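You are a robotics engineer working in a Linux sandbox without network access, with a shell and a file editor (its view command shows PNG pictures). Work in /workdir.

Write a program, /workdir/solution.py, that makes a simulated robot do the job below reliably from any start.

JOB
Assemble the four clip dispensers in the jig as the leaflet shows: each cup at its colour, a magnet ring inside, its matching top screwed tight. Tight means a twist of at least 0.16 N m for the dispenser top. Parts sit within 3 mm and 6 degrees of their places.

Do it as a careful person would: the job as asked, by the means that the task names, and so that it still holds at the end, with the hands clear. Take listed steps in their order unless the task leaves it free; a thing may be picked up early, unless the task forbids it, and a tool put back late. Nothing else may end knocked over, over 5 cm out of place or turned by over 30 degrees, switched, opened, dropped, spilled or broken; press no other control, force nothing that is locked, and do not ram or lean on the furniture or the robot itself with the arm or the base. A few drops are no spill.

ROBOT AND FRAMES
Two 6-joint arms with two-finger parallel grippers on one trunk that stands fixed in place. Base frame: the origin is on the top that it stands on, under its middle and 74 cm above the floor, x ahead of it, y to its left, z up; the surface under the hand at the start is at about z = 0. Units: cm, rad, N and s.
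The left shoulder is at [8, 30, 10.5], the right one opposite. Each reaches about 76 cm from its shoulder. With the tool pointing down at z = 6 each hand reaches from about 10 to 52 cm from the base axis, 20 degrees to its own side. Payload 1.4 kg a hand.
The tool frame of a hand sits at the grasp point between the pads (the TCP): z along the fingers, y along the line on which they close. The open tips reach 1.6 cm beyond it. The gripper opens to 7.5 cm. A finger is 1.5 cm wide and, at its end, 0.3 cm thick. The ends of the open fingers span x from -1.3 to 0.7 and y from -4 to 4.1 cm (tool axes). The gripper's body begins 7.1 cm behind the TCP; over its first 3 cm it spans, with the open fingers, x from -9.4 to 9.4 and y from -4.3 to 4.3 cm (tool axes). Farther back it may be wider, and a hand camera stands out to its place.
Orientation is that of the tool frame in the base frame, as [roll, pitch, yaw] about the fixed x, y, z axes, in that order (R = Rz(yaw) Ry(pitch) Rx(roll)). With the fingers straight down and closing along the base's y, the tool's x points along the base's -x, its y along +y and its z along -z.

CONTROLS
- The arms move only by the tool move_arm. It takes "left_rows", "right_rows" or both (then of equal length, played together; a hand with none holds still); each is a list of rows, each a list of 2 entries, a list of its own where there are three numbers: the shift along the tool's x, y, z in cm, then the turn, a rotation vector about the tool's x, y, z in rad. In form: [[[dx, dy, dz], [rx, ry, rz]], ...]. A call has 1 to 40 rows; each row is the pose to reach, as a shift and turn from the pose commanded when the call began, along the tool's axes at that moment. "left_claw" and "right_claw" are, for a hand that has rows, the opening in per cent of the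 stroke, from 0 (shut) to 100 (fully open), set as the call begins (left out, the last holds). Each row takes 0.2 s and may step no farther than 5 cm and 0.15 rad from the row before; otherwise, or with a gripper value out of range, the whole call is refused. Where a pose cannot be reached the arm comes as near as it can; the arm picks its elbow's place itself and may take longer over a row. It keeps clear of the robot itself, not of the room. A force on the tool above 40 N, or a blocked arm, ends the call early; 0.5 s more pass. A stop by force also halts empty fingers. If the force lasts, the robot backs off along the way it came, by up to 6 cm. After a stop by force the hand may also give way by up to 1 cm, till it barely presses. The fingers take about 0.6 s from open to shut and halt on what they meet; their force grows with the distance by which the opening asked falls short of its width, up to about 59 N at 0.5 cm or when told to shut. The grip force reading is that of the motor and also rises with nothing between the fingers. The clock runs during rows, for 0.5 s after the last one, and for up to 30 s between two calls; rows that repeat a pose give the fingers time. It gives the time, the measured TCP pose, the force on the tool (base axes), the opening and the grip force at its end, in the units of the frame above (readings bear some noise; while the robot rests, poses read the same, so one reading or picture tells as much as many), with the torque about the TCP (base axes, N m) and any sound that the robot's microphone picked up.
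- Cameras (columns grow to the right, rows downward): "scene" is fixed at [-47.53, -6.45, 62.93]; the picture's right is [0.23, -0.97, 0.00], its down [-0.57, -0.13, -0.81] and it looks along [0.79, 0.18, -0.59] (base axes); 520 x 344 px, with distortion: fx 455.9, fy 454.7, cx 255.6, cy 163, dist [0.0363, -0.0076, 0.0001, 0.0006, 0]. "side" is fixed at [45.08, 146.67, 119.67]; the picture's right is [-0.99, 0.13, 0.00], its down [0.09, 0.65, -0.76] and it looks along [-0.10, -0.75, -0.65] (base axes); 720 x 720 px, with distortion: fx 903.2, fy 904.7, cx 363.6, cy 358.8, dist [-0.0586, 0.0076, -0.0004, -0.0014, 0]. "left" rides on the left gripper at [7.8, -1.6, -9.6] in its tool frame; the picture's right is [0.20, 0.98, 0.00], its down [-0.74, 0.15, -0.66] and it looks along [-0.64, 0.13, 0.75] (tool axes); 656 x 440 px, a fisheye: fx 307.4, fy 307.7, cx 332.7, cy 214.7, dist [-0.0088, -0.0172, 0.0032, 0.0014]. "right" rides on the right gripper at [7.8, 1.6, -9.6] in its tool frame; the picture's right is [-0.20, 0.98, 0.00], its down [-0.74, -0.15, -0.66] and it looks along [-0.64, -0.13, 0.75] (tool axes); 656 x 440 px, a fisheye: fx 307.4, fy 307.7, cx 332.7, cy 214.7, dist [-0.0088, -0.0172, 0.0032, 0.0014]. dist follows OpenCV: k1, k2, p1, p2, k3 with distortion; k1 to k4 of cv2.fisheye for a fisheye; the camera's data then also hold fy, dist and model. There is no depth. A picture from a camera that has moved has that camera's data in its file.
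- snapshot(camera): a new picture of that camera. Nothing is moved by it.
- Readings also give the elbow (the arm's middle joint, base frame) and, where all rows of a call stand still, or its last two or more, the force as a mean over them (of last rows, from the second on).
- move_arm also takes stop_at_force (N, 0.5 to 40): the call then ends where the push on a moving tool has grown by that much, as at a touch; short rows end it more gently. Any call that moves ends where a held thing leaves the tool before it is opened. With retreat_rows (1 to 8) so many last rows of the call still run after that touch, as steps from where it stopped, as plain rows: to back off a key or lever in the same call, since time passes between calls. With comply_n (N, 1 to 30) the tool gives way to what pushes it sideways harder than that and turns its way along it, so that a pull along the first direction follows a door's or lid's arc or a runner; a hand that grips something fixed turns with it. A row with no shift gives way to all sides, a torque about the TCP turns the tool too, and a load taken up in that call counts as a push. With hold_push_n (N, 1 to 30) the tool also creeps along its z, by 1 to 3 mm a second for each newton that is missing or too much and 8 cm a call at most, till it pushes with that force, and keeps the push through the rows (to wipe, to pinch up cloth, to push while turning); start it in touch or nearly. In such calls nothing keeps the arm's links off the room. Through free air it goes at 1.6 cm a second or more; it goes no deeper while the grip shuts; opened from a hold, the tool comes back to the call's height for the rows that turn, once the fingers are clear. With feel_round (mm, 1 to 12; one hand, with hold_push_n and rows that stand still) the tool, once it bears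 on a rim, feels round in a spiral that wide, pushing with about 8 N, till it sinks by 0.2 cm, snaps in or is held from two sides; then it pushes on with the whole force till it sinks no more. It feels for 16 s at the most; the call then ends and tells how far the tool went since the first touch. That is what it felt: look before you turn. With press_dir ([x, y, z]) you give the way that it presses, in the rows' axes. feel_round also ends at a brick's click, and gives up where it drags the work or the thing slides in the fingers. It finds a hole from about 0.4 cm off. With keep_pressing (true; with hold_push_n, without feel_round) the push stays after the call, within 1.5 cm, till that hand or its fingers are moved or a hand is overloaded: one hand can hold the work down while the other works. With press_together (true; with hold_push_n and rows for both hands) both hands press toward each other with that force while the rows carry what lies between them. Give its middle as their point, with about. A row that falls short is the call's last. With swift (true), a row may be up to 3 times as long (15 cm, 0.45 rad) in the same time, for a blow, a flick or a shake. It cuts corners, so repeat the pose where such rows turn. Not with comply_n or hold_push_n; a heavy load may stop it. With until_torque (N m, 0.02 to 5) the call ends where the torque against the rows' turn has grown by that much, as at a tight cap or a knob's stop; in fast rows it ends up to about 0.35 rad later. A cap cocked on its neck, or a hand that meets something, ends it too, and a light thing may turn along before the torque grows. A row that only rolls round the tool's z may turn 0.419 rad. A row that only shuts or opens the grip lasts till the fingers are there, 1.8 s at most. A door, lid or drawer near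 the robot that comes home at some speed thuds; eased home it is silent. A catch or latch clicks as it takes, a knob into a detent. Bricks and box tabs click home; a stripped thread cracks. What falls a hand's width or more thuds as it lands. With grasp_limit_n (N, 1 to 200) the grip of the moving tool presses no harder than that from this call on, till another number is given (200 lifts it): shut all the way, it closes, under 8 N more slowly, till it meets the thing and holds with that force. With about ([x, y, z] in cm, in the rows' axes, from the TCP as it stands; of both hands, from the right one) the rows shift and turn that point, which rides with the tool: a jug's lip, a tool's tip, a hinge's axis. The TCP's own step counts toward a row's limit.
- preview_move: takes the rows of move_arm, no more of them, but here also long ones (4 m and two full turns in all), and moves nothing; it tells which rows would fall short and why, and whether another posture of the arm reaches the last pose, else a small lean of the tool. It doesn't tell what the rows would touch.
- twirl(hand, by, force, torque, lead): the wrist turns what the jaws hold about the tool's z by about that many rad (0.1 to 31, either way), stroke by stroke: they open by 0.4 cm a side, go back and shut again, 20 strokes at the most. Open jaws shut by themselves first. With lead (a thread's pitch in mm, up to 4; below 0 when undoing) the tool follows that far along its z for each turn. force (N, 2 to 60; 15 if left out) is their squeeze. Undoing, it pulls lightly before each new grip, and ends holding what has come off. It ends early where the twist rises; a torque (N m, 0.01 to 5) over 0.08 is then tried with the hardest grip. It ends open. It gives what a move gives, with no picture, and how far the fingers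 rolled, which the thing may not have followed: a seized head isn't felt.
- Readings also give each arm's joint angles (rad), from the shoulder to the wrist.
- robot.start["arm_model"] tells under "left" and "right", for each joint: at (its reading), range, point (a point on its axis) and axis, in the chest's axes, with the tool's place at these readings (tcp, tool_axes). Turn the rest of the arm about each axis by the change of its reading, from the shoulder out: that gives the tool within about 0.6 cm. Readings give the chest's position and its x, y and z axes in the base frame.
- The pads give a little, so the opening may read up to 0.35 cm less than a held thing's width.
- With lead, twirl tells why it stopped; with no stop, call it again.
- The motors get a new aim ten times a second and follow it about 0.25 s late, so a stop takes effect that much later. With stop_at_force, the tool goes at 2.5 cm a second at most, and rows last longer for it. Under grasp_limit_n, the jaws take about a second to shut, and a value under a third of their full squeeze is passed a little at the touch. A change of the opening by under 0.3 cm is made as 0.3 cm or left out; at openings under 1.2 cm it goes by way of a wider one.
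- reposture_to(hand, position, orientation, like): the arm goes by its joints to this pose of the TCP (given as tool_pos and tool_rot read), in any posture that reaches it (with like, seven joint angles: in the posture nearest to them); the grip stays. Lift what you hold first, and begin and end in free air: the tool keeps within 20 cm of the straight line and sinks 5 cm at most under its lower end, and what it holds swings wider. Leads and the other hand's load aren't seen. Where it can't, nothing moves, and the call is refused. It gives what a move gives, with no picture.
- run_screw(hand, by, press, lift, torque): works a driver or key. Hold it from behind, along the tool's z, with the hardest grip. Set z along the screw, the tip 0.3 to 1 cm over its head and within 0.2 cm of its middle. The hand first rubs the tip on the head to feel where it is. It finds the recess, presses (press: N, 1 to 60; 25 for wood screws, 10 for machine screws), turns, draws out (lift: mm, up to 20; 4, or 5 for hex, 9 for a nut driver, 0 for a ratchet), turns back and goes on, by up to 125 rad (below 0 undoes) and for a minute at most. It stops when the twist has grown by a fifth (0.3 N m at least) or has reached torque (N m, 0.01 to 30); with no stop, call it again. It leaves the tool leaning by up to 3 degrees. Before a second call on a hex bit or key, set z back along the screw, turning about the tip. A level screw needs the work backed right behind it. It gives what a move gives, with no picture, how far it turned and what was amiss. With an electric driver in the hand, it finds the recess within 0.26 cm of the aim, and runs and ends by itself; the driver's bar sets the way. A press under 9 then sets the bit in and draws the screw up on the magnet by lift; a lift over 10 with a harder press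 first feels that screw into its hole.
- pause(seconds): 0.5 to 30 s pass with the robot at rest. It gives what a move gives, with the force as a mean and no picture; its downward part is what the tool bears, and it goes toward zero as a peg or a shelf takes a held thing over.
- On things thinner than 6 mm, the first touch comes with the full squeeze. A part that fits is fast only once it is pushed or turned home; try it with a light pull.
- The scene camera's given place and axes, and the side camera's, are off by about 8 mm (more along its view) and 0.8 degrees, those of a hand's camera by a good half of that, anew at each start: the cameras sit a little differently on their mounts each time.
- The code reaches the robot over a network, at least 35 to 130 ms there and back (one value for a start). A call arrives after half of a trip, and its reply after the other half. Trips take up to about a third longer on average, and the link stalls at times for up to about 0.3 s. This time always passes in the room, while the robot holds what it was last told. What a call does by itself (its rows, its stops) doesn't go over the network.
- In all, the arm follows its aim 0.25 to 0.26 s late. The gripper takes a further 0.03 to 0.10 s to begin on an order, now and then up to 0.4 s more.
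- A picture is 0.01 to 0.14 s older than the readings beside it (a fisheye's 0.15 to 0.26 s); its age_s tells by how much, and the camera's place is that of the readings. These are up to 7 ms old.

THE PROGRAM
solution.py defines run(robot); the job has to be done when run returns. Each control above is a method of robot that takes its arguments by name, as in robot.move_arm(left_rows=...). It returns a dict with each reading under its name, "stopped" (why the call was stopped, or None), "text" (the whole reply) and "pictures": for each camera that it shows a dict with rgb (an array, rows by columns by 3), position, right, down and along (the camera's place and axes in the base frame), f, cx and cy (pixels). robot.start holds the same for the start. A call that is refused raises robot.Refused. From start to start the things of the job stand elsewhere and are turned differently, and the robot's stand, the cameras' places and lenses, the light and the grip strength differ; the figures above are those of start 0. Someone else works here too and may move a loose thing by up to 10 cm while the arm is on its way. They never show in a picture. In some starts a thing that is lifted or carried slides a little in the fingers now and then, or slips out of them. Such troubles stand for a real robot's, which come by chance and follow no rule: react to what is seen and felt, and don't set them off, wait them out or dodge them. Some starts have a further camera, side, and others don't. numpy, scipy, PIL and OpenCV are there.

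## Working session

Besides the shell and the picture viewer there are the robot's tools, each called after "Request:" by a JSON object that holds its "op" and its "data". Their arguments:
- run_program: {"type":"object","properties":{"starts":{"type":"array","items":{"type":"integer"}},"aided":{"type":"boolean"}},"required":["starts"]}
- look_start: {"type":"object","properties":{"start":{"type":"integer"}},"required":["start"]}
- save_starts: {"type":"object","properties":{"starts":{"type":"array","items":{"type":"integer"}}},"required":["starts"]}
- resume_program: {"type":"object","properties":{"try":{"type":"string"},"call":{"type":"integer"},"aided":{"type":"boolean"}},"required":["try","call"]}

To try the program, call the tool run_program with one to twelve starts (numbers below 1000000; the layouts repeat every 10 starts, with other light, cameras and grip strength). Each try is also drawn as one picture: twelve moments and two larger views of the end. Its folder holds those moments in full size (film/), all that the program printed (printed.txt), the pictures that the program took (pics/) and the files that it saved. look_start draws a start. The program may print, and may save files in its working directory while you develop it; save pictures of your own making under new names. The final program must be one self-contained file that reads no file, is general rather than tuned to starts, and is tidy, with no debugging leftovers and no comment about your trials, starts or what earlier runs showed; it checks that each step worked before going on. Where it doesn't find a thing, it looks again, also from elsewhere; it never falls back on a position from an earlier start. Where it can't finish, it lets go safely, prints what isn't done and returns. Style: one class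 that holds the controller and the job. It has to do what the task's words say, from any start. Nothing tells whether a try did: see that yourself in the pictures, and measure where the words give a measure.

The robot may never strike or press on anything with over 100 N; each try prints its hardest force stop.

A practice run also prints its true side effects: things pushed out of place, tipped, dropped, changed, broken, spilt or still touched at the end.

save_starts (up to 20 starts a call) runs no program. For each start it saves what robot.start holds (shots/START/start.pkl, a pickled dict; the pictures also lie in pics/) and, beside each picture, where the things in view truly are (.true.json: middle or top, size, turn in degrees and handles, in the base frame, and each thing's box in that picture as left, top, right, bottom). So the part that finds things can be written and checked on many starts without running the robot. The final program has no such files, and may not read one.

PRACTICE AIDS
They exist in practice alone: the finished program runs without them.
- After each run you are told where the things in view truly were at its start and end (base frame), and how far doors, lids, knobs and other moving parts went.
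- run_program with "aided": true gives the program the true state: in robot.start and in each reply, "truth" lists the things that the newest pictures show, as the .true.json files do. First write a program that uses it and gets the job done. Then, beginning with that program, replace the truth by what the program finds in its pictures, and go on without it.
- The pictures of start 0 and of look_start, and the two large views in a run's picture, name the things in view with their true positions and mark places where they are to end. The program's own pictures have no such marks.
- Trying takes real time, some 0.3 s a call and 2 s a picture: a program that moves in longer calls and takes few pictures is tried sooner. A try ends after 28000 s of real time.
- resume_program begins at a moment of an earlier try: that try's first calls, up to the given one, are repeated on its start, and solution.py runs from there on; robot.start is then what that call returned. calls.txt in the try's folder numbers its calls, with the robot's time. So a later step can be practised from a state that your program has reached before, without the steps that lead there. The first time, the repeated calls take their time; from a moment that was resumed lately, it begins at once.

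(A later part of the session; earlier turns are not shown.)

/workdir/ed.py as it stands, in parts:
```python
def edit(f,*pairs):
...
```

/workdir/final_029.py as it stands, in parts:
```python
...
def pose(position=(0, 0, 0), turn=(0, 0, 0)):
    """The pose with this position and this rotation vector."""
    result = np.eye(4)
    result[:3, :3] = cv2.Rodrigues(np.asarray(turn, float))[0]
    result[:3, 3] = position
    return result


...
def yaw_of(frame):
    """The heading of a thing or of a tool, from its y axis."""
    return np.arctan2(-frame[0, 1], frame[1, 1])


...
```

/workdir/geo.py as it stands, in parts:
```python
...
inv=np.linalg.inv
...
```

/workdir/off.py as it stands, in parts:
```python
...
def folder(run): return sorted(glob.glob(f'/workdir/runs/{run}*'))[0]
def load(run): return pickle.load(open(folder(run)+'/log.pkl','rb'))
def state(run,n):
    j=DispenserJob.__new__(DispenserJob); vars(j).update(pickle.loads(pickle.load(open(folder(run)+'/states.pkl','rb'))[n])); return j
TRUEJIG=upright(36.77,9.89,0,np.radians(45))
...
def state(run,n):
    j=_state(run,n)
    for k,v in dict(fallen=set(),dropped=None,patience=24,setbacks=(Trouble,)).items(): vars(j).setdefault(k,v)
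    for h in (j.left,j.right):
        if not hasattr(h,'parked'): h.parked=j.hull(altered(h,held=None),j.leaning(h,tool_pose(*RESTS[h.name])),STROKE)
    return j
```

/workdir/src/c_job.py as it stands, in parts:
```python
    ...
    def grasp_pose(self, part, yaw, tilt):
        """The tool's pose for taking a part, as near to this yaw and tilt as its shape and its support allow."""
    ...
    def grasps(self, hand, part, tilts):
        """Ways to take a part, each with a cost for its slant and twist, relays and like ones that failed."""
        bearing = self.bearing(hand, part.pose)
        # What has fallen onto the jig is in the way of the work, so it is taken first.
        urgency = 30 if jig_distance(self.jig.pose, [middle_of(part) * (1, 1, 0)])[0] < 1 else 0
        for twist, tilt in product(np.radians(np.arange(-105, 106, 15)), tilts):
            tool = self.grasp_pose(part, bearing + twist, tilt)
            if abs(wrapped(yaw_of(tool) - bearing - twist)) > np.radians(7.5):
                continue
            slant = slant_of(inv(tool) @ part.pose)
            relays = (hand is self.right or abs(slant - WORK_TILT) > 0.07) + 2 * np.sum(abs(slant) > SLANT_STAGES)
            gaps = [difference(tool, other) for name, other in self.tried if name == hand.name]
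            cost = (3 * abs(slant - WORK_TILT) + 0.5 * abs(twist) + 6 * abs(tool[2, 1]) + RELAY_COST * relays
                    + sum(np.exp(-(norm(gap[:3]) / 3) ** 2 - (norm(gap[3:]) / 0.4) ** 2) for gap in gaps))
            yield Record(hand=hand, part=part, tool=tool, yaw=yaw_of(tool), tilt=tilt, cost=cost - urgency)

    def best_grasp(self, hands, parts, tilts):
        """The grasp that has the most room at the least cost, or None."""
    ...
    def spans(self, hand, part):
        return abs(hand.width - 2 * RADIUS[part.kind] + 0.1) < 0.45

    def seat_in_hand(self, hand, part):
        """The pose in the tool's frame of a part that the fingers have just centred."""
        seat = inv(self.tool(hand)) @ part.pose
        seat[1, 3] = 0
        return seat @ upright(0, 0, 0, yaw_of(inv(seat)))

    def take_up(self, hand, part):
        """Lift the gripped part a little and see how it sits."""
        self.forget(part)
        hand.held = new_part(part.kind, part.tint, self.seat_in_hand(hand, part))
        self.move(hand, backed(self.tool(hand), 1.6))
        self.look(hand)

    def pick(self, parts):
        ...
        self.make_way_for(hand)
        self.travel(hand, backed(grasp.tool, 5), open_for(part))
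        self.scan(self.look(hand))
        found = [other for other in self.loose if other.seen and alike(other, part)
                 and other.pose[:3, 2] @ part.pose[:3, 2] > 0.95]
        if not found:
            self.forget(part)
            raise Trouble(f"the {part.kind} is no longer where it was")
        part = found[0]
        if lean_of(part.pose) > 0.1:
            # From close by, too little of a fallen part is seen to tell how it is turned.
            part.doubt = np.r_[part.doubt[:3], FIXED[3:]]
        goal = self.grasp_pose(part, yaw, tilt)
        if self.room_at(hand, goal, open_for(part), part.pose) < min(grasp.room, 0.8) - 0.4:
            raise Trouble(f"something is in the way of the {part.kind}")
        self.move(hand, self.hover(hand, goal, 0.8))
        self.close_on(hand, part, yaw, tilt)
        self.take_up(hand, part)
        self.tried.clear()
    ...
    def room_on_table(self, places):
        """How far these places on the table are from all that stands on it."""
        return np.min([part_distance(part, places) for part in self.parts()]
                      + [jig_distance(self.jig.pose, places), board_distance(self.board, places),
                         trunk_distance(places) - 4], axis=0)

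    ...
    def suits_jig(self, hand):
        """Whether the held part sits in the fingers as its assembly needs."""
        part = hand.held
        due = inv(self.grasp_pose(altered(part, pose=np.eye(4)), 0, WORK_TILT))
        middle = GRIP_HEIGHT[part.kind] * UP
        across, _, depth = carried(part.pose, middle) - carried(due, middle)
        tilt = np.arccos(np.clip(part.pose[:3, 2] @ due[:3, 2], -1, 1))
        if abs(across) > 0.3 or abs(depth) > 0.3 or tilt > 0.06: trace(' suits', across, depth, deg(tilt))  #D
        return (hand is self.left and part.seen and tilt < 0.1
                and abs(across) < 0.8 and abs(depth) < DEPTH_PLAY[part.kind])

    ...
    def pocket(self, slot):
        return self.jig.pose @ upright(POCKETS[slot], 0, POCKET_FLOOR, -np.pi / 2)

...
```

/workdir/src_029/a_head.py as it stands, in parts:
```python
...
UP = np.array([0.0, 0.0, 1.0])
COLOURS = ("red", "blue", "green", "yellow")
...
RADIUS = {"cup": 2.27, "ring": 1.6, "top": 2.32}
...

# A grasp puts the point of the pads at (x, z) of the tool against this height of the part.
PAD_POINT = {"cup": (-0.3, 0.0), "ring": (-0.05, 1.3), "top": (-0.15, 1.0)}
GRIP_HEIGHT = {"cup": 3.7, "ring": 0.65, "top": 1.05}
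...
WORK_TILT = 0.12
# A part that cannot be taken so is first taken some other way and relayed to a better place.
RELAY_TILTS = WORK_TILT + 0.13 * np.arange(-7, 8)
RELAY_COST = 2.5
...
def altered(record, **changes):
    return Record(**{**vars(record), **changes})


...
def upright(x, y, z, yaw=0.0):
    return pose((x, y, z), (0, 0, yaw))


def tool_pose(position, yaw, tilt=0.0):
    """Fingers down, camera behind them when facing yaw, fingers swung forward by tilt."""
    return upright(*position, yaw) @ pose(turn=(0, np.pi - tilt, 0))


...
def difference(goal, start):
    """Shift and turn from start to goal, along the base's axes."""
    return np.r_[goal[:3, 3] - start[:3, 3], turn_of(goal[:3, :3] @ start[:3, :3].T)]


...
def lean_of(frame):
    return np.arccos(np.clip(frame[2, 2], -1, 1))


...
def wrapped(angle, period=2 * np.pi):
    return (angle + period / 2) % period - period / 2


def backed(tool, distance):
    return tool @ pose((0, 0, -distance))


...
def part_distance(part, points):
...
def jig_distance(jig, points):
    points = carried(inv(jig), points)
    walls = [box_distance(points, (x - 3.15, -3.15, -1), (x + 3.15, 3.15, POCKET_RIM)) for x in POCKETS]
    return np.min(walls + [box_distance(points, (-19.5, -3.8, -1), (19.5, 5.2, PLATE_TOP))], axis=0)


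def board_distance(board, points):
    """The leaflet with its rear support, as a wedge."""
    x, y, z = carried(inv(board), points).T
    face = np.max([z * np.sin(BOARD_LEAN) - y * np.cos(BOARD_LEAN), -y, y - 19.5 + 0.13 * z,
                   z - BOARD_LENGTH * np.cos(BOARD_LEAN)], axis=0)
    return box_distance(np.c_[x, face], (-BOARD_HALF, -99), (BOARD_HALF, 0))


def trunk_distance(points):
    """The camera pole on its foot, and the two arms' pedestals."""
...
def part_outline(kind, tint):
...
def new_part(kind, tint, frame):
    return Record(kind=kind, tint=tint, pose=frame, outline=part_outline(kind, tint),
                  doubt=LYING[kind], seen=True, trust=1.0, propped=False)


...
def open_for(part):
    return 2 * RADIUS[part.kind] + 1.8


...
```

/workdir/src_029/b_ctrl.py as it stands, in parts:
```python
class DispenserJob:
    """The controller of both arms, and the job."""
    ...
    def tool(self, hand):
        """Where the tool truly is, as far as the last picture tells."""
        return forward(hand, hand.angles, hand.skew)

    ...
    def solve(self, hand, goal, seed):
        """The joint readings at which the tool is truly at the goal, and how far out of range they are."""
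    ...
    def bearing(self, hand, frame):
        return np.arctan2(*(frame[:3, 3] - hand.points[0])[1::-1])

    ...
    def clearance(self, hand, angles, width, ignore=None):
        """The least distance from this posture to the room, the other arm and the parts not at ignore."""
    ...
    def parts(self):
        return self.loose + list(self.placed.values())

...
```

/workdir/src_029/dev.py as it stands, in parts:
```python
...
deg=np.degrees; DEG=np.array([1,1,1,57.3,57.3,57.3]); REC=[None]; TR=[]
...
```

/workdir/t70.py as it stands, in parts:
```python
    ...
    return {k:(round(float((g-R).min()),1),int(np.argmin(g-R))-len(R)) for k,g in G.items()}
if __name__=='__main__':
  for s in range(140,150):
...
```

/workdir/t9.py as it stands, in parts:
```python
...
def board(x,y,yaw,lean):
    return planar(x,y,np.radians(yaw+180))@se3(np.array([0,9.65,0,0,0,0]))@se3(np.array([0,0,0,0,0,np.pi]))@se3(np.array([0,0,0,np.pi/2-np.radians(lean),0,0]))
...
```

View /workdir/runs/029_start185/film.png

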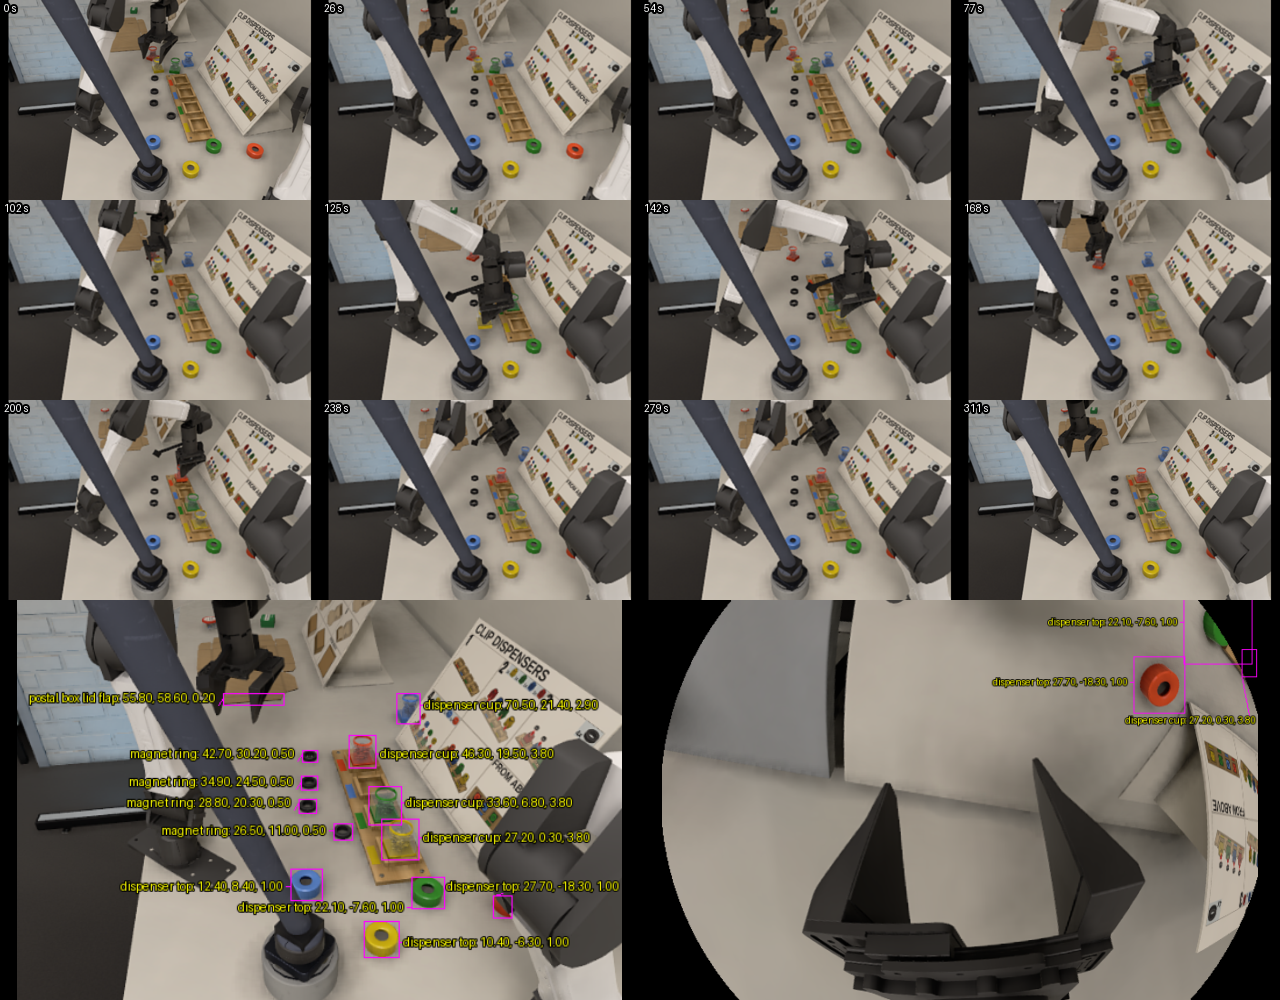

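```bash
cd /workdir; cat off.py; cat src/dev.py; cat mk; ls runs/029_start185 | head; ls runs/029_start185/pics | wc -l; cut -c1-150 runs/029_start185/calls.txt | sed -n '1,5p;60,130p'
```

```text
import pickle, sys, time, glob, numpy as np, cv2
exec(''.join(open('/workdir/src/'+f).read() for f in ('a_head.py','b_ctrl.py','c_job.py','dev.py')))
from geo import save
class Fake:
    def __init__(s,start): s.start=start; s.Refused=KeyError
def rgb_of(p): return p['rgb'] if p['rgb'].ndim==3 else cv2.imdecode(p['rgb'],1)
def views_of(log,name,n0=0):
    V=[]; last=log[0][2]
    for i,(n,kw,r) in enumerate(log):
        if n=='snapshot':
            if kw['camera']==name: V.append(Record(picture={**r['pictures'][name],'rgb':rgb_of(r['pictures'][name])},angles=np.array(last[name+'_joint angles'])[JOINTS],width=last[name+'_gripper_width'],n=i+n0,truth=r.get('truth')))
        elif 't' in r and name+'_joint angles' in r: last=r
    return V
def folder(run): return sorted(glob.glob(f'/workdir/runs/{run}*'))[0]
def load(run): return pickle.load(open(folder(run)+'/log.pkl','rb'))
def state(run,n):
    j=DispenserJob.__new__(DispenserJob); vars(j).update(pickle.loads(pickle.load(open(folder(run)+'/states.pkl','rb'))[n])); return j
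TRUEJIG=upright(36.77,9.89,0,np.radians(45))
def draw_fit(v,camera,body,box,sc=5,gam=0.7):
    x0,y0,x1,y1=box; im=v.picture['rgb'][y0:y1,x0:x1].astype(float); im=np.clip((im/255.)**gam*255,0,255)
    im[v.hidden[y0:y1,x0:x1]>0]*=0.7; im=cv2.resize(im.astype(np.uint8),None,fx=sc,fy=sc,interpolation=cv2.INTER_CUBIC)
    o=body.outline; toward=(inv(body.pose)@camera)[:3,3]-o.points; a_,b_=(toward*o.sides).sum(1),(toward*o.faces).sum(1); sil=(a_*b_<0)&(abs(a_*b_)>=o.depth*(toward[:,:2]**2).sum(1))
    e=find_edges(v,camera,body.pose,o,2.5)
    for a in project(v.picture,camera,carried(body.pose,o.points[sil])): cv2.circle(im,tuple(((a-(x0,y0)+.5)*sc).astype(int)),2,(0,255,255),-1)
    for b in e.pixels: cv2.circle(im,tuple(((b-(x0,y0)+.5)*sc).astype(int)),2,(255,0,255),-1)
    return im
class Replay:
    def __init__(s,run,n):
        s.log=load(run); s.n0=s.log[0][1].get('n0',0); s.n=n; s.start=s.log[0][2]; s.truth=None; REC[0]=s; TR.clear(); s.Refused=ValueError
    def __getattr__(s,name):
        def call(**kw):
            s.n+=1
            if s.n-s.n0>=len(s.log): raise EOFError('end')
            nm,_,r=s.log[s.n-s.n0]
            if nm!=name: raise EOFError(f'diverged at {s.n}: {name} vs {nm}')
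            if nm=='snapshot': r={**r,'pictures':{k:{**p,'rgb':rgb_of(p)} for k,p in r['pictures'].items()}}; s.truth=r.get('truth')
            return r
        return call
def replay(run,n):
    j=fresh(state(run,n)); j.robot=Replay(run,n); return j
_state=state
def state(run,n):
    j=_state(run,n)
    for k,v in dict(fallen=set(),dropped=None,patience=24,setbacks=(Trouble,)).items(): vars(j).setdefault(k,v)
    for h in (j.left,j.right):
        if not hasattr(h,'parked'): h.parked=j.hull(altered(h,held=None),j.leaning(h,tool_pose(*RESTS[h.name])),STROKE)
    return j

import pickle, time, traceback
from scipy.spatial.distance import cdist
np.set_printoptions(suppress=True, linewidth=250, precision=2)
deg=np.degrees; DEG=np.array([1,1,1,57.3,57.3,57.3]); REC=[None]; TR=[]
def trace(*a):
    r=REC[0]; line=' '.join([str(r.n if r else '')]+[f'{x:.2f}' if isinstance(x,(float,np.floating)) else str(x) for x in a])
    TR.append(line)
    if r is None: print(line)
class Recorder:
    def __init__(s, robot):
        s._r=robot; s.start=robot.start; s.Refused=robot.Refused; s.log=[('start',{},dict(robot.start))]; s.n=0; s.truth=robot.start.get('truth'); REC[0]=s; s.states={}; TR.clear()
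    def __getattr__(s, name):
        def call(**kw):
            t0=time.time(); r=getattr(s._r,name)(**kw); s.n+=1; d=dict(r); d['real']=time.time()-t0
            if name=='preview_move': trace('  preview',r['text'][:60])
            if d.get('pictures'): d['pictures']={k:{**p,'rgb':cv2.imencode('.jpg',p['rgb'],[cv2.IMWRITE_JPEG_QUALITY,95,cv2.IMWRITE_JPEG_SAMPLING_FACTOR,cv2.IMWRITE_JPEG_SAMPLING_FACTOR_444])[1]} for k,p in d['pictures'].items()}
            s.log.append((name,kw,d))
            if name=='snapshot': s.truth=r.get('truth')
            return r
        return call
    def mark(s,job):
        s.states[s.n]=pickle.dumps({k:v for k,v in vars(job).items() if k not in ('robot','setbacks')}); trace('MARK')
    def save(s):
        pickle.dump(s.log,open('log.pkl','wb')); pickle.dump(s.states,open('states.pkl','wb')); open('trace.txt','w').write('\n'.join(TR)+'\n')
def restored(rec,run,n):
    j=DispenserJob.__new__(DispenserJob); vars(j).update(pickle.loads(pickle.load(open(f'/workdir/runs/{run}/states.pkl','rb'))[n])); j.robot=rec; j.setbacks=(Trouble,rec.Refused,ValueError); rec.n=n
    rec.log[0]=('start',{'n0':n},pickle.load(open(f'/workdir/runs/{run}/log.pkl','rb'))[0][2]); rec.start=rec.log[0][2]
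    return fresh(j)
def fresh(j):
    if hasattr(j.jig.outline,'faces'): return j
    j.jig.outline=jig_outline(j.order)
    for p in j.loose+[h.held for h in (j.left,j.right) if h.held]: p.outline=part_outline(p.kind,p.tint); p.trust=0.8
    for (k,s),p in j.placed.items(): p.trust=0.8; p.outline={'cup':band_outline(p.tint) if ('ring',s) in j.placed else neck_outline(p.tint),'ring':eye_outline(30),'top':part_outline('top',p.tint)}[k]
    for h in (j.left,j.right): h.trusted=h.skew
    j.tried=[]
    return j
def tr(rec,*names):
    if rec.truth: trace('   TRUTH',[(t['name'].split()[-1],t['centre'],t.get('yaw'),t.get('tilt')) for t in rec.truth if 'centre' in t and any(n in t['name'] for n in names) and t['centre'][2]>3.2])
def vs_truth(j,frame,kind):
    r=REC[0]
    if r is None or not r.truth: return ''
    T=upright(36.77,9.89,0,np.radians(45))@inv(j.jig.pose); c=carried(T@frame,(0,0,{'cup':2.9,'ring':.5,'top':1.0}[kind]))
    t=min((t for t in r.truth if kind in t['name']),key=lambda t:norm(c-t['centre']),default=None)
    return '' if t is None else f"true-est {np.array(t['centre'])-c} tilt {t['tilt']}"
def mark(j):
    r=REC[0]
    if r is not None and hasattr(r,'mark'):
        r.mark(j); trace('t',j.reply['t'])
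        if r.truth: trace('   TRUTH',' '.join(f"{t['name'].split()[-1][0]}{t['centre']}/{t.get('tilt')}".replace(' ','') for t in r.truth if 'centre' in t and any(n in t['name'] for n in ('dispenser cup','magnet ring','dispenser top')) and (t['centre'][2]>3.2 or t.get('tilt',0)>3)))
#!/bin/bash
cd /workdir/src; cat a_head.py b_ctrl.py c_job.py dev.py $1.py > ../solution.py; python3 -m py_compile ../solution.py
calls.txt
film
film.png
pics
printed.txt
solution.py
170
1 1.3 s reposture_to
2 2.1 s reposture_to
3 5.1 s move_arm
4 5.2 s snapshot
5 8.0 s move_arm
60 134.7 s move_arm
61 134.8 s snapshot
62 137.9 s move_arm
63 138.0 s snapshot
64 139.1 s move_arm
65 141.5 s move_arm
66 141.6 s snapshot
67 150.6 s move_arm
68 153.2 s move_arm
69 153.3 s snapshot
70 156.3 s move_arm
71 156.4 s snapshot
72 158.9 s move_arm
73 159.0 s snapshot
74 160.5 s move_arm
75 162.7 s move_arm
76 162.8 s snapshot
77 168.2 s move_arm
78 168.2 s snapshot
79 171.1 s move_arm
80 172.1 s move_arm
81 174.5 s move_arm
82 174.6 s snapshot
83 178.0 s move_arm
84 178.0 s snapshot
85 181.2 s move_arm
86 181.2 s snapshot
87 183.7 s move_arm
88 183.8 s snapshot
89 185.5 s move_arm
90 187.7 s move_arm
91 187.8 s snapshot
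92 192.0 s move_arm
93 192.1 s snapshot
94 197.1 s move_arm
95 197.2 s snapshot
96 199.5 s move_arm
97 199.6 s snapshot
98 201.1 s move_arm
99 201.2 s snapshot
100 204.3 s move_arm
101 204.4 s snapshot
102 205.5 s move_arm
103 208.0 s move_arm
104 208.1 s snapshot
105 213.4 s move_arm
106 213.5 s snapshot
107 214.8 s reposture_to
108 215.6 s move_arm
109 215.7 s snapshot
110 217.4 s reposture_to
111 218.2 s move_arm
112 218.3 s snapshot
113 220.0 s reposture_to
114 220.8 s move_arm
115 220.8 s snapshot
116 222.6 s reposture_to
117 223.3 s move_arm
118 223.4 s snapshot
119 225.1 s reposture_to
120 225.9 s move_arm
121 225.9 s snapshot
122 227.7 s reposture_to
123 228.4 s move_arm
124 228.5 s snapshot
125 230.3 s reposture_to
126 231.1 s move_arm
127 231.1 s snapshot
128 232.8 s reposture_to
129 233.6 s move_arm
130 233.7 s snapshot
```

```bash
cd /workdir && sed -n 357,400p final_029.py; python3 - <<'E'
exec(open('off.py').read())
import glob
S=pickle.load(open(folder('028_start165')+'/states.pkl','rb')); print(sorted(S)[:12])
j=state('028_start165',sorted(S)[0])
print(j.left.limits, j.left.points, j.left.axes, j.left.tool, sep='\n')
print('jig',j.jig.pose[:3,3],deg(yaw_of(j.jig.pose)),'board',j.board[:3,3],deg(yaw_of(j.board)))
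for p in j.loose: print(p.kind,p.tint,p.pose[:3,3],deg(yaw_of(p.pose)))
E
ls shots | head -30; ls runs/029_start185/pics | sed -n '1,4p;80,90p'
```

```text
    """Whether two records tell of the same part."""
    return (one.kind, one.tint) == (other.kind, other.tint) and norm(middle_of(one) - middle_of(other)) < 2.5


def in_line(one, other, eye):
    """Whether two records, as seen from here, may stand for the same patch of a picture."""
    ray = middle_of(one) - eye
    return norm(np.cross(middle_of(other) - eye, ray)) < RADIUS[one.kind] * norm(ray)


def tipped(kind, frame, lean):
    """The pose of a part that stands at this frame, tipped about its y axis and resting at the same level."""
    return frame @ pose((0, 0, RADIUS[kind] * abs(np.sin(lean)) - HEIGHT[kind] * min(np.cos(lean), 0)), (0, lean, 0))


def open_for(part):
    return 2 * RADIUS[part.kind] + 1.8


def jig_outline(order):
    prisms = []
    for x, colour in zip(POCKETS, order):
        prisms += [prism(rectangle(x - 2.2, x + 2.2, LABEL_Y - 0.7, LABEL_Y + 0.7, 12, 4), 0.87, 0.87, colour),
                   prism(segment((x - 2.8, -3.13), (x + 2.8, -3.13), 10), 1.95, 1.95, "wood")]
    edges = [segment((19.2, 5.16), (-19.2, 5.16), 60), segment((19.49, -3.4), (19.49, 4.9), 16),
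             segment((-19.49, 4.9), (-19.49, -3.4), 16)]
    edges += [segment((x - 0.6, -3.78), (x + 0.6, -3.78), 4) for x in (-18.4, -9, 0, 9, 18.4)]
    return joined(prisms + [prism(edge, 0.0, PLATE_TOP, "wood") for edge in edges])


# ---------------------------------------------------------------------------- pictures

def project(picture, camera, points):
    """Pixels of points in a fisheye picture taken from this camera pose."""
    local = (np.asarray(points, float) - camera[:3, 3]) @ camera[:3, :3]
    off_axis = np.hypot(local[..., 0], local[..., 1]) + 1e-9
    angle = np.minimum(np.arctan2(off_axis, local[..., 2]), 1.4)
    scale = angle * np.polyval(np.r_[picture["dist"][::-1], 1], angle ** 2) / off_axis
    return np.stack([picture["cx"] + picture["f"] * scale * local[..., 0],
                     picture["cy"] + picture["fy"] * scale * local[..., 1]], axis=-1)


def sight_lines(picture, camera, pixels):
    flat = (np.asarray(pixels, float) - (picture["cx"], picture["cy"])) / (picture["f"], picture["fy"])
[18, 24, 33, 42, 52, 71, 81, 87, 96, 107, 119, 125]
[[-2.58  3.02]
 [-1.54  2.06]
 [ 0.03  3.05]
 [-1.54  1.54]
 [ 0.03  3.11]
 [-2.06  2.06]]
[[ 6.01 29.99  6.44]
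 [ 8.01 29.97 10.53]
 [19.1  29.84 34.49]
 [44.28 29.57 35.97]
 [48.2  29.53 28.55]
 [44.23 29.53 25.04]]
[[ 0.    0.   -1.  ]
 [ 0.01  1.    0.  ]
 [ 0.01  1.    0.  ]
 [ 0.01  1.    0.  ]
 [ 1.   -0.01 -0.  ]
 [ 0.    0.01  1.  ]]
[[-1.   -0.   -0.   39.77]
 [-0.    1.   -0.01 29.34]
 [ 0.   -0.01 -1.   11.96]
 [ 0.    0.    0.    1.  ]]
jig [37.01  9.97  0.  ] 44.88773546415876 board [45.58  3.56  0.  ] -130.98696841089932
cup yellow [49.42 33.25  0.  ] 47.23346633590533
cup red [55.07 43.27 -0.01] 4.366738977267532
cup blue [59.64 27.08 -0.  ] 50.11385044628636
cup green [51.6  28.62 -0.01] 24.83465063059999
ring black [41.25 31.95 -0.01] -1.1872046727071017e-06
ring black [29.11 20.51 -0.  ] -3.1901158679706396e-07
ring black [35.2  24.72  0.  ] 2.1282831523608077e-07
top blue [12.64  8.59  0.01] -7.484840717025701e-07
ring black [26.76 11.03 -0.  ] -1.9002318766290071e-07
top yellow [10.65 -6.2   0.  ] 8.868698136257391e-07
top red [ 27.85 -18.3   -0.  ] -2.5662851076895746e-07
top green [22.35 -7.52  0.  ] -3.010521579313555e-06
0
1
10
11
12
13
14
15
16
17
18
19
2
3
4
5
6
7
8
9
000_left.json
000_left.png
000_right.json
000_right.png
107_left.png
109_left.json
109_left.png
113_left.json
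113_left.png
115_left.json
115_left.png
117_left.json
117_left.png
120_left.json
120_left.png
```

```bash
cd /workdir && cat > t80.py <<'E'
exec(open('off.py').read())
j=state('028_start165',18); REC[0]=None
j.loose=[p for p in j.loose if p.kind!='cup']
cup=new_part('cup','blue',upright(70.7,21.6,0,np.radians(-136)))
j.loose.append(cup); h=j.left
print(difference(h.skew,np.eye(4))*DEG)
for g in sorted(j.grasps(h,cup,WORK_TILT+0.13*np.arange(0,12)),key=lambda g:(round(g.yaw,1),g.tilt)):
    out=[]
    for d in (0,2,5):
        a,ex=j.solve(h,backed(g.tool,d),None)
        out.append('none' if a is None else f'ex {ex:.2f} clr {j.clearance(h,a,open_for(cup),cup.pose):.1f}')
    a,ex=j.solve(h,g.tool,None)
    print(f'{deg(g.yaw):.0f} {g.tilt:.2f} z{g.tool[2,3]:.1f}',out,None if a is None else a)
E
python3 t80.py; python3 - <<'E'
from PIL import Image
import glob
fs=sorted(glob.glob('/workdir/runs/029_start185/pics/1[01]*_left.png'))
print([f[-12:] for f in fs])
E
```

```text
[ 2.12 -1.7  -1.98  1.8  -1.7   3.17]
-46 0.12 z3.7 ['none', 'none', 'none'] None
-46 0.25 z3.6 ['none', 'none', 'none'] None
-46 0.38 z3.6 ['none', 'none', 'none'] None
-46 0.51 z3.6 ['none', 'none', 'none'] None
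-46 0.64 z3.5 ['none', 'none', 'none'] None
-46 0.77 z3.5 ['none', 'none', 'none'] None
-46 0.90 z3.5 ['none', 'none', 'ex -0.44 clr 3.9'] None
-46 1.03 z3.4 ['ex -0.60 clr -1.0', 'ex -0.73 clr 0.1', 'ex -0.77 clr 1.6'] [-0.01  1.16  0.66  0.51  0.87 -0.57]
-46 1.16 z3.4 ['ex -0.74 clr -2.7', 'ex -0.72 clr -1.9', 'ex -0.68 clr -0.7'] [-0.03  1.06  0.95  0.17  0.8  -0.49]
-46 1.29 z3.4 ['ex -0.68 clr -4.4', 'ex -0.65 clr -3.8', 'ex -0.61 clr -3.0'] [-0.04  1.02  1.13 -0.13  0.74 -0.39]
-46 1.42 z3.4 ['ex -0.63 clr -5.9', 'ex -0.61 clr -5.6', 'ex -0.56 clr -5.2'] [-0.06  1.03  1.25 -0.44  0.69 -0.26]
-46 1.55 z3.4 ['ex -0.61 clr -7.4', 'ex -0.58 clr -7.4', 'ex -0.53 clr -7.3'] [-0.07  1.08  1.32 -0.75  0.67 -0.11]
44 0.12 z3.7 ['none', 'none', 'none'] None
44 0.25 z3.6 ['none', 'none', 'none'] None
44 0.38 z3.6 ['none', 'none', 'none'] None
44 0.51 z3.6 ['none', 'none', 'none'] None
44 0.64 z3.5 ['none', 'none', 'none'] None
44 0.77 z3.5 ['none', 'none', 'none'] None
44 0.90 z3.5 ['none', 'none', 'none'] None
44 1.03 z3.4 ['none', 'none', 'none'] None
44 1.16 z3.4 ['none', 'ex -0.46 clr -8.8', 'ex -0.55 clr -8.2'] None
44 1.29 z3.4 ['ex -0.52 clr -6.4', 'ex -0.49 clr -8.3', 'ex -0.45 clr -9.4'] [0.33 1.18 0.78 0.23 2.56 0.49]
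44 1.42 z3.4 ['ex -0.45 clr -5.9', 'ex -0.42 clr -7.5', 'ex -0.38 clr -10.1'] [ 0.34  1.14  0.99 -0.17  2.63  0.29]
44 1.55 z3.4 ['ex -0.42 clr -7.4', 'ex -0.39 clr -7.4', 'ex -0.34 clr -9.5'] [ 0.35  1.18  1.09 -0.58  2.66  0.05]
['102_left.png', '105_left.png', '107_left.png', '109_left.png', '113_left.png', '115_left.png', '117_left.png']
```

View /workdir/runs/029_start185/pics/109_left.png

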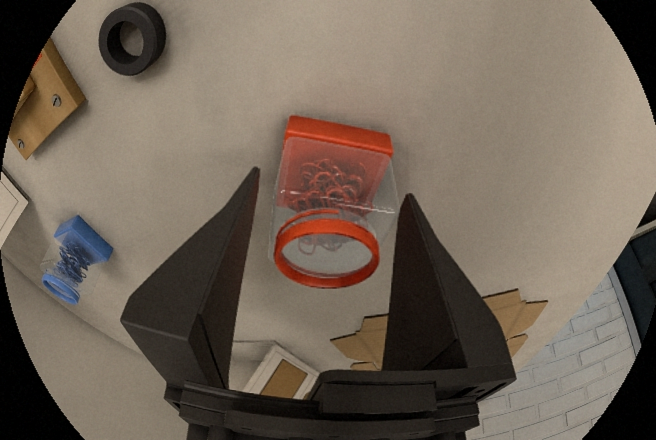

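```bash
cd /workdir && nproc && ls shots/0 shots/0/pics && python3 - <<'E'
import json,glob
d=json.load(open(glob.glob('/workdir/shots/3/pics/*scene.true.json')[0]))
print(json.dumps(d)[:900])
E
grep -h "no longer where\|is not between\|nowhere" runs/02[358]_start*/trace.txt | wc -l
python3 - <<'E'
import pickle,glob,numpy as np
# moves of parts by the other worker in aided runs
for f in sorted(glob.glob('/workdir/runs/02[35]_start*/log.pkl')):
    log=pickle.load(open(f,'rb')); last={}
    for i,(n,kw,r) in enumerate(log):
        for t in r.get('truth') or []:
            if 'centre' not in t or not any(k in t['name'] for k in('dispenser','magnet')): continue
            key=t.get('id',None) or (t['name'],str(t.get('colour')))
            if i==0 and f.endswith('100/log.pkl'): print(t); break
    break
E
```

```text
2
shots/0:
pics
start.pkl

shots/0/pics:
000_left.json
000_left.png
000_left.true.json
000_right.json
000_right.png
000_right.true.json
000_scene.json
000_scene.png
000_scene.true.json
000_side.json
000_side.png
000_side.true.json
{"time_s": 0.0, "things": [{"name": "dispenser cup", "centre": [57.1, 43.9, 2.9], "size": [4.6, 4.6, 5.8], "yaw": -147.0, "tilt": 0, "foot_top_z": [0.0, 5.8], "box": [203, 251, 231, 285]}, {"name": "magnet ring", "centre": [23.4, 24.2, 0.5], "size": [3.2, 3.2, 1.0], "yaw": -9.0, "tilt": 0, "foot_top_z": [0.0, 1.0], "box": [289, 183, 300, 193]}, {"name": "dispenser cup", "centre": [55.1, 29.5, 2.9], "size": [4.6, 4.6, 5.8], "yaw": -155.0, "tilt": 0, "foot_top_z": [0.0, 5.8], "box": [187, 214, 213, 244]}, {"name": "magnet ring", "centre": [32.1, 20.1, 0.5], "size": [3.2, 3.2, 1.0], "yaw": -46.0, "tilt": 0, "foot_top_z": [0.0, 1.0], "box": [259, 186, 267, 194]}, {"name": "dispenser cup", "centre": [70.8, 22.8, 2.9], "size": [4.6, 4.6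, 5.8], "yaw": -121.0, "tilt": 0, "foot_top_z": [0.0, 5.8], "box": [119, 219, 143, 248]}, {"name": "magnet ring", "centre": [35.5, 24.3, 0.5], "size": [3.2, 3.2
15
{'name': 'dispenser cup', 'centre': [54.8, 43.9, 2.9], 'size': [4.6, 4.6, 5.8], 'yaw': -146.0, 'tilt': 0, 'foot_top_z': [0.0, 5.8]}
```

```bash
cd /workdir && cat > t81.py <<'E'
exec(open('off.py').read())
import json,glob,sys,copy
from multiprocessing import Pool
base=state('028_start165',18); REC[0]=None
base.jig.pose=TRUEJIG
for h in (base.left,base.right): h.skew=np.eye(4); h.ready=True; h.held=None
DispenserJob.barred=lambda s,h,t: False
def layout(n):
    T={}
    for f in glob.glob(f'shots/{n}/pics/*.true.json'):
        for t in json.load(open(f))['things']:
            if 'centre' in t: T[t['name'],tuple(t['centre'])]=t
    P=[]; board=None
    for t in T.values():
        k={'dispenser cup':'cup','magnet ring':'ring','dispenser top':'top'}.get(t['name'])
        if k: P.append(new_part(k,'black' if k=='ring' else COLOURS[sum(p.kind==k for p in P)],upright(*t['centre'][:2],0,np.radians(t['yaw']) if k=='cup' else 0)))
        if t['name']=='leaflet':
            yaw=np.radians(t['yaw']); board=upright(*t['centre'][:2],0,yaw)@pose((0,-BOARD_OFF,0))
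    return P,board
BOARD_OFF=10.0
def case(a):
    n,k,seed=a; rng=np.random.default_rng(seed); j=base; P,j.board=layout(n); part=P[k]; order=['cup','ring','top']
    j.placed={}; j.loose=[p for p in P if p is not part]
    for _ in range(50):
        an,r=rng.uniform(0,7),rng.uniform(6,10); new=pose((r*np.cos(an),r*np.sin(an),0))@part.pose
        c=new[:3,3][None]
        if j.room_on_table(c)[0]>RADIUS[part.kind]+0.8 or (min(jig_distance(j.jig.pose,c)[0],board_distance(j.board,c)[0],trunk_distance(c)[0],*[part_distance(p,c)[0] for p in j.loose])>RADIUS[part.kind]+0.8): break
    part.pose=new@(upright(0,0,0,rng.uniform(-.3,.3)) if part.kind=='cup' else np.eye(4))
    j.loose=[p for p in j.loose if order.index(p.kind)>order.index(part.kind)]+[part]
    if part.kind!='cup':
        for s in range(4): j.placed['cup',s]=new_part('cup',COLOURS[s],j.pocket(s))
    g=j.best_grasp([j.left,j.right],[part],RELAY_TILTS); how='ok'
    if g is None:
        j.loose=[part]; g=j.best_grasp([j.left,j.right],[part],RELAY_TILTS); how='after clearing' if g else 'NONE'
    return n,part.kind,part.pose,how,None if g is None else (g.hand.name,g.tilt,g.room)
if __name__=='__main__':
    print(layout(5)[1][:3,3])
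    A=[(n,k,n*1000+k*50+s) for n in range(10) for k in range(len(layout(n)[0])) for s in range(int(sys.argv[1]))]
    R=Pool(2).map(case,A,10); pickle.dump(R,open('v/cover.pkl','wb'))
    for k in ('cup','ring','top'):
        r=[x for x in R if x[1]==k]; print(k,len(r),'clearing',sum(x[3]=='after clearing' for x in r),'none',sum(x[3]=='NONE' for x in r))
        for x in r:
            if x[3]=='NONE': print('  ',x[0],x[2][:2,3].round(1),f'{deg(wrapped(yaw_of(x[2])-base.bearing(base.left,x[2]),np.pi/2)):.0f}',f'd {norm(x[2][:2,3]-(8,30)):.0f} board {board_distance(layout(x[0])[1],x[2][:3,3][None])[0]:.1f}')
E
time OMP_NUM_THREADS=1 timeout 570 python3 t81.py 6
```

```text
[45.55  3.16  0.  ]
cup 240 clearing 0 none 13
   2 [67.1 21. ] -43 d 60 board 4.6
   2 [71.9 20.9] 29 d 65 board 7.5
   3 [77. 18.] -15 d 70 board 9.1
   3 [77.8 24.6] -21 d 70 board 13.3
   3 [74.7 17.8] -32 d 68 board 7.0
   5 [66.8 18.2] -21 d 60 board 4.3
   5 [69.  20.6] -44 d 62 board 7.5
   6 [74.8 32.6] -38 d 67 board 11.1
   6 [74.4 35.6] -42 d 67 board 14.0
   6 [75.1 33.7] 38 d 67 board 12.2
   7 [74.7 37.7] -6 d 67 board 24.1
   8 [72.1 42.9] 23 d 65 board 26.9
   9 [69.7 31.5] -45 d 62 board 13.5
ring 240 clearing 0 none 0
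top 240 clearing 0 none 0
real	0m44.241s
user	1m25.292s
sys	0m0.152s
```

```bash
cd /workdir && grep -n "PAD_POINT\|GRIP_HEIGHT\|RADIUS = \|RELAY_COST\|\"cup\" else\|def new_part" -A0 src/a_head.py src/b_ctrl.py src/c_job.py; sed -n 1,110p src/c_job.py | grep -n "#D"
```

```text
src/a_head.py:34:RADIUS = {"cup": 2.27, "ring": 1.6, "top": 2.32}
--
src/a_head.py:62:PAD_POINT = {"cup": (-0.3, 0.0), "ring": (-0.05, 1.3), "top": (-0.15, 1.0)}
src/a_head.py:63:GRIP_HEIGHT = {"cup": 3.7, "ring": 0.65, "top": 1.05}
--
src/a_head.py:71:RELAY_COST = 2.5
--
src/a_head.py:347:def new_part(kind, tint, frame):
--
src/a_head.py:625:        span = np.clip((0.4 if kind == "cup" else 0.2) * np.ptp(rim.pixels, axis=0).max(), 3, 50)
--
src/a_head.py:636:        headings = np.radians(np.arange(0, 360 if lean % 180 else 90 if kind == "cup" else 1, 15))
--
src/b_ctrl.py:454:                      for yaw in (np.arange(4) * np.pi / 8 if kind == "cup" else [0])]
--
src/c_job.py:49:        yaw = yaw_of(wish) - (wrapped(yaw_of(wish), np.pi / 2) if part.kind == "cup" else 0)
src/c_job.py:50:        x, z = PAD_POINT[part.kind]
src/c_job.py:51:        tool = part.pose @ tool_pose(GRIP_HEIGHT[part.kind] * UP, yaw, slant_of(inv(wish))) @ pose((-x, 0, -z))
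--
src/c_job.py:78:            cost = (3 * abs(slant - WORK_TILT) + 0.5 * abs(twist) + 6 * abs(tool[2, 1]) + RELAY_COST * relays
--
src/c_job.py:105:        goal = self.line_up(hand, sight, 0.8, 0.3 if part.kind == "cup" else 0.17)
--
src/c_job.py:110:            if abs(self.tool(hand)[2, 3] - goal[2, 3]) < (0.4 if part.kind == "cup" else 0.2):
--
src/c_job.py:272:        middle = GRIP_HEIGHT[part.kind] * UP
27:            trace(' line_up', attempt, 'miss', miss * DEG, 'h', height, 'rest tilt', deg(norm(rest[3:5])), deg(steps))  #D
109:            trace(' at grasp', difference(goal, self.tool(hand)) * DEG)  #D
```

```bash
cd /workdir && PYTHONPATH=. python3 - <<'E'
from ed import edit
edit('a_head.py',
'RADIUS = {"cup": 2.27, "ring": 1.6, "top": 2.32}', 'RADIUS = {"cup": 2.27, "neck": 1.87, "ring": 1.6, "top": 2.32}',
'''# A grasp puts the point of the pads at (x, z) of the tool against this height of the part.
PAD_POINT = {"cup": (-0.3, 0.0), "ring"''','''# A hold puts the point of the pads at (x, z) of the tool against this height of the part.
# A cup's round neck can be held from any side, which reaches farther than a hold on its faces.
PAD_POINT = {"cup": (-0.3, 0.0), "neck": (-0.2, 0.7), "ring"''',
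'GRIP_HEIGHT = {"cup": 3.7, "ring"','GRIP_HEIGHT = {"cup": 3.7, "neck": 5.7, "ring"',
'RELAY_COST = 2.5','RELAY_COST, NECK_COST = 2.5, 4.0',
'''    return Record(kind=kind, tint=tint, pose=frame, outline=part_outline(kind, tint),
''','''    return Record(kind=kind, hold=kind, tint=tint, pose=frame, outline=part_outline(kind, tint),
''')
edit('c_job.py',
'''(wrapped(yaw_of(wish), np.pi / 2) if part.kind == "cup" else 0)
        x, z = PAD_POINT[part.kind]
        tool = part.pose @ tool_pose(GRIP_HEIGHT[part.kind] * UP''','''(wrapped(yaw_of(wish), np.pi / 2) if part.hold == "cup" else 0)
        x, z = PAD_POINT[part.hold]
        tool = part.pose @ tool_pose(GRIP_HEIGHT[part.hold] * UP''',
'''        for twist, tilt in product(np.radians(np.arange(-105, 106, 15)), tilts):
            tool = self.grasp_pose(part, bearing + twist, tilt)
''','''        holds = ["cup", "neck"] if part.kind == "cup" and lean_of(part.pose) < 0.1 else [part.kind]
        for hold, twist, tilt in product(holds, np.radians(np.arange(-105, 106, 15)), tilts):
            tool = self.grasp_pose(altered(part, hold=hold), bearing + twist, tilt)
''',
'''            yield Record(hand=hand, part=part, tool=tool, yaw=yaw_of(tool), tilt=tilt, cost=cost - urgency)
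''','''            yield Record(hand=hand, part=part, hold=hold, tool=tool, yaw=yaw_of(tool), tilt=tilt,
                         cost=cost + NECK_COST * (hold == "neck") - urgency)
''',
'0.8, 0.3 if part.kind == "cup" else 0.17)','0.8, 0.3 if part.hold == "cup" else 0.17)',
'< (0.4 if part.kind == "cup" else 0.2):','< (0.4 if part.hold == "cup" else 0.2):',
'hand.width - 2 * RADIUS[part.kind] + 0.1','hand.width - 2 * RADIUS[part.hold] + 0.1',
'''        return seat @ upright(0, 0, 0, yaw_of(inv(seat)))
''','''        turn = yaw_of(inv(seat))
        return seat @ upright(0, 0, 0, turn - (wrapped(turn, np.pi / 2) if part.hold == "neck" else 0))
''',
'''        hand.held = new_part(part.kind, part.tint, self.seat_in_hand(hand, part))
''','''        hand.held = altered(new_part(part.kind, part.tint, self.seat_in_hand(hand, part)), hold=part.hold)
''',
'''        part = found[0]
''','''        part = found[0]
        part.hold = grasp.hold
''',
'''        return (hand is self.left and part.seen and tilt < 0.1
''','''        return (hand is self.left and part.seen and part.hold == part.kind and tilt < 0.1
''')
E
cat >> off.py <<'E'
_state2=state
def state(run,n):
    j=_state2(run,n)
    for p in j.parts()+[h.held for h in (j.left,j.right) if h.held]: vars(p).setdefault('hold',p.kind)
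    return j
E
sed -i 's/(g.hand.name,g.tilt,g.room)/(g.hand.name,g.tilt,g.room,g.hold)/' t81.py
cat >> t81.py <<'E'
    for x in R:
        if x[4] and x[4][3]=='neck': print('neck',x[0],x[2][:2,3].round(1),f'd {norm(x[2][:2,3]-(8,30)):.0f} tilt {x[4][1]:.2f} room {x[4][2]:.1f}')
E
time OMP_NUM_THREADS=1 timeout 570 python3 t81.py 6
```

```text
[45.55  3.16  0.  ]
cup 240 clearing 0 none 2
   3 [77. 18.] -15 d 70 board 9.1
   3 [77.8 24.6] -21 d 70 board 13.3
ring 240 clearing 0 none 0
top 240 clearing 0 none 0
neck 2 [67.1 21. ] d 60 tilt 1.03 room 0.6
neck 2 [71.9 20.9] d 65 tilt 1.03 room 1.4
neck 3 [74.7 17.8] d 68 tilt 1.03 room 1.5
neck 5 [66.8 18.2] d 60 tilt 0.90 room 0.3
neck 5 [69.  20.6] d 62 tilt 0.77 room 1.4
neck 6 [74.8 32.6] d 67 tilt 1.03 room 1.5
neck 6 [74.4 35.6] d 67 tilt 1.03 room 1.5
neck 6 [75.1 33.7] d 67 tilt 1.03 room 1.5
neck 7 [74.7 37.7] d 67 tilt 1.03 room 1.5
neck 8 [72.1 42.9] d 65 tilt 0.90 room 3.3
neck 9 [69.7 31.5] d 62 tilt 0.77 room 5.1
real	0m56.528s
user	1m49.662s
sys	0m0.191s
```

```bash
cd /workdir && cat src/full.py src/quick.py; sed -i 's/RELAY_TILTS = WORK_TILT + 0.13 \* np.arange(-7, 8)/RELAY_TILTS = WORK_TILT + 0.13 * np.arange(-7, 9)/' src/a_head.py; grep -n RELAY_TILTS src/a_head.py; time OMP_NUM_THREADS=1 timeout 570 python3 t81.py 6 | grep -v "tilt 0"; grep -n "#D" src/c_job.py | cut -c1-170
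```

```text
def run(robot):
    rec=Recorder(robot); t0=time.time(); j=DispenserJob(rec)
    try:
        j.run()
    except Exception:
        trace(traceback.format_exc()[-700:]); print(traceback.format_exc()[-300:])
    finally:
        trace('real',time.time()-t0,'cpu',time.process_time(),'sim',j.reply['t']); rec.save()
class Quick(DispenserJob):
    def open_steps(self):
        cups=[s for k,s in self.done if k=='cup']
        return [st for st in super().open_steps() if not cups or st[1] in cups]
def run(robot):
    rec=Recorder(robot); t0=time.time(); j=Quick(rec)
    try:
        j.run()
    except Exception:
        trace(traceback.format_exc()[-700:]); print(traceback.format_exc()[-300:])
    finally:
        trace('real',time.time()-t0,'cpu',time.process_time(),'sim',j.reply['t']); rec.save()
71:RELAY_TILTS = WORK_TILT + 0.13 * np.arange(-7, 9)
[45.55  3.16  0.  ]
cup 240 clearing 0 none 2
   3 [77. 18.] -15 d 70 board 9.1
   3 [77.8 24.6] -21 d 70 board 13.3
ring 240 clearing 0 none 0
top 240 clearing 0 none 0
neck 2 [67.1 21. ] d 60 tilt 1.03 room 0.6
neck 2 [71.9 20.9] d 65 tilt 1.03 room 1.4
neck 3 [74.7 17.8] d 68 tilt 1.03 room 1.5
neck 6 [74.8 32.6] d 67 tilt 1.03 room 1.5
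neck 6 [74.4 35.6] d 67 tilt 1.03 room 1.5
neck 6 [75.1 33.7] d 67 tilt 1.03 room 1.5
neck 7 [74.7 37.7] d 67 tilt 1.03 room 1.5
27:            trace(' line_up', attempt, 'miss', miss * DEG, 'h', height, 'rest tilt', deg(norm(rest[3:5])), deg(steps))  #D
111:            trace(' at grasp', difference(goal, self.tool(hand)) * DEG)  #D
118:        trace(' closed', hand.width, self.reply[hand.name + '_gripper_force'])  #D
150:        trace('PICK', hand.name, part.kind, part.tint, part.pose[:2, 3], 'yaw', deg(grasp.yaw), 'tilt', deg(grasp.tilt), 'room', grasp.room, 'cost', grasp.cost)  #D
221:                    trace(' via', x, y, height)  #D
261:        trace('SET DOWN', spot[:2, 3], deg(yaw_of(spot)), 'lean', deg(lean_of(spot)), 'slant', deg(slant_of(hand.held.pose)))  #D
266:        trace(' down', difference(self.tool(hand) @ hand.held.pose, spot) * DEG)  #D
279:        if abs(across) > 0.3 or abs(depth) > 0.3 or tilt > 0.06: trace(' suits', across, depth, deg(tilt))  #D
302:        trace('OVER', hand.held.kind, hand.held.tint, deg(twist))  #D
323:        trace(' load at', (self.tool(hand) @ hand.held.pose)[:3, 3], deg(lean_of(self.tool(hand) @ hand.held.pose)), self.reply[hand.name + '_wrist_force'])  #D
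336:        trace(' placed', cup.seen, cup.stat, difference(cup.pose, seat) * DEG)  #D
360:        trace(' ring', trial.hits, trial.match, difference(trial.pose, self.over_cup(slot, RING_SEAT, 0)) * DEG)  #D
420:            trace('  wind', deg(hand.angles[5]), free, 'T', self.reply['left_ft_torque'], -self.tool(hand)[:3, 2] @ self.reply['left_ft_torque'], self.reply['left_wri
434:            trace(' tighten', deg(turn), deg(wrapped(yaw_of(here) - yaw_of(self.tool(hand) @ seat))), self.reply['left_ft_torque'], -self.tool(hand)[:3, 2] @ self.rep
453:            trace(' regrip', top.stat, top.pose[:3, 3] - self.over_cup(slot, 0, 0)[:3, 3], error * DEG, vs_truth(self, top.pose, 'top'))  #D
471:            trace(' stroke turned', deg(top.turned), tight, hand.width, vs_truth(self, top.pose, 'top'))  #D
479:        trace(' top', tight, deg(top.turned), top.seen, top.stat, top.pose[:3, 3] - self.over_cup(slot, 0, 0)[:3, 3], vs_truth(self, top.pose, 'top'))  #D
559:            trace('TROUBLE', trouble)  #D
568:            mark(self)  #D
589:        trace('END', self.open_steps())  #D
real	0m59.364s
user	1m55.373s
sys	0m0.182s
```

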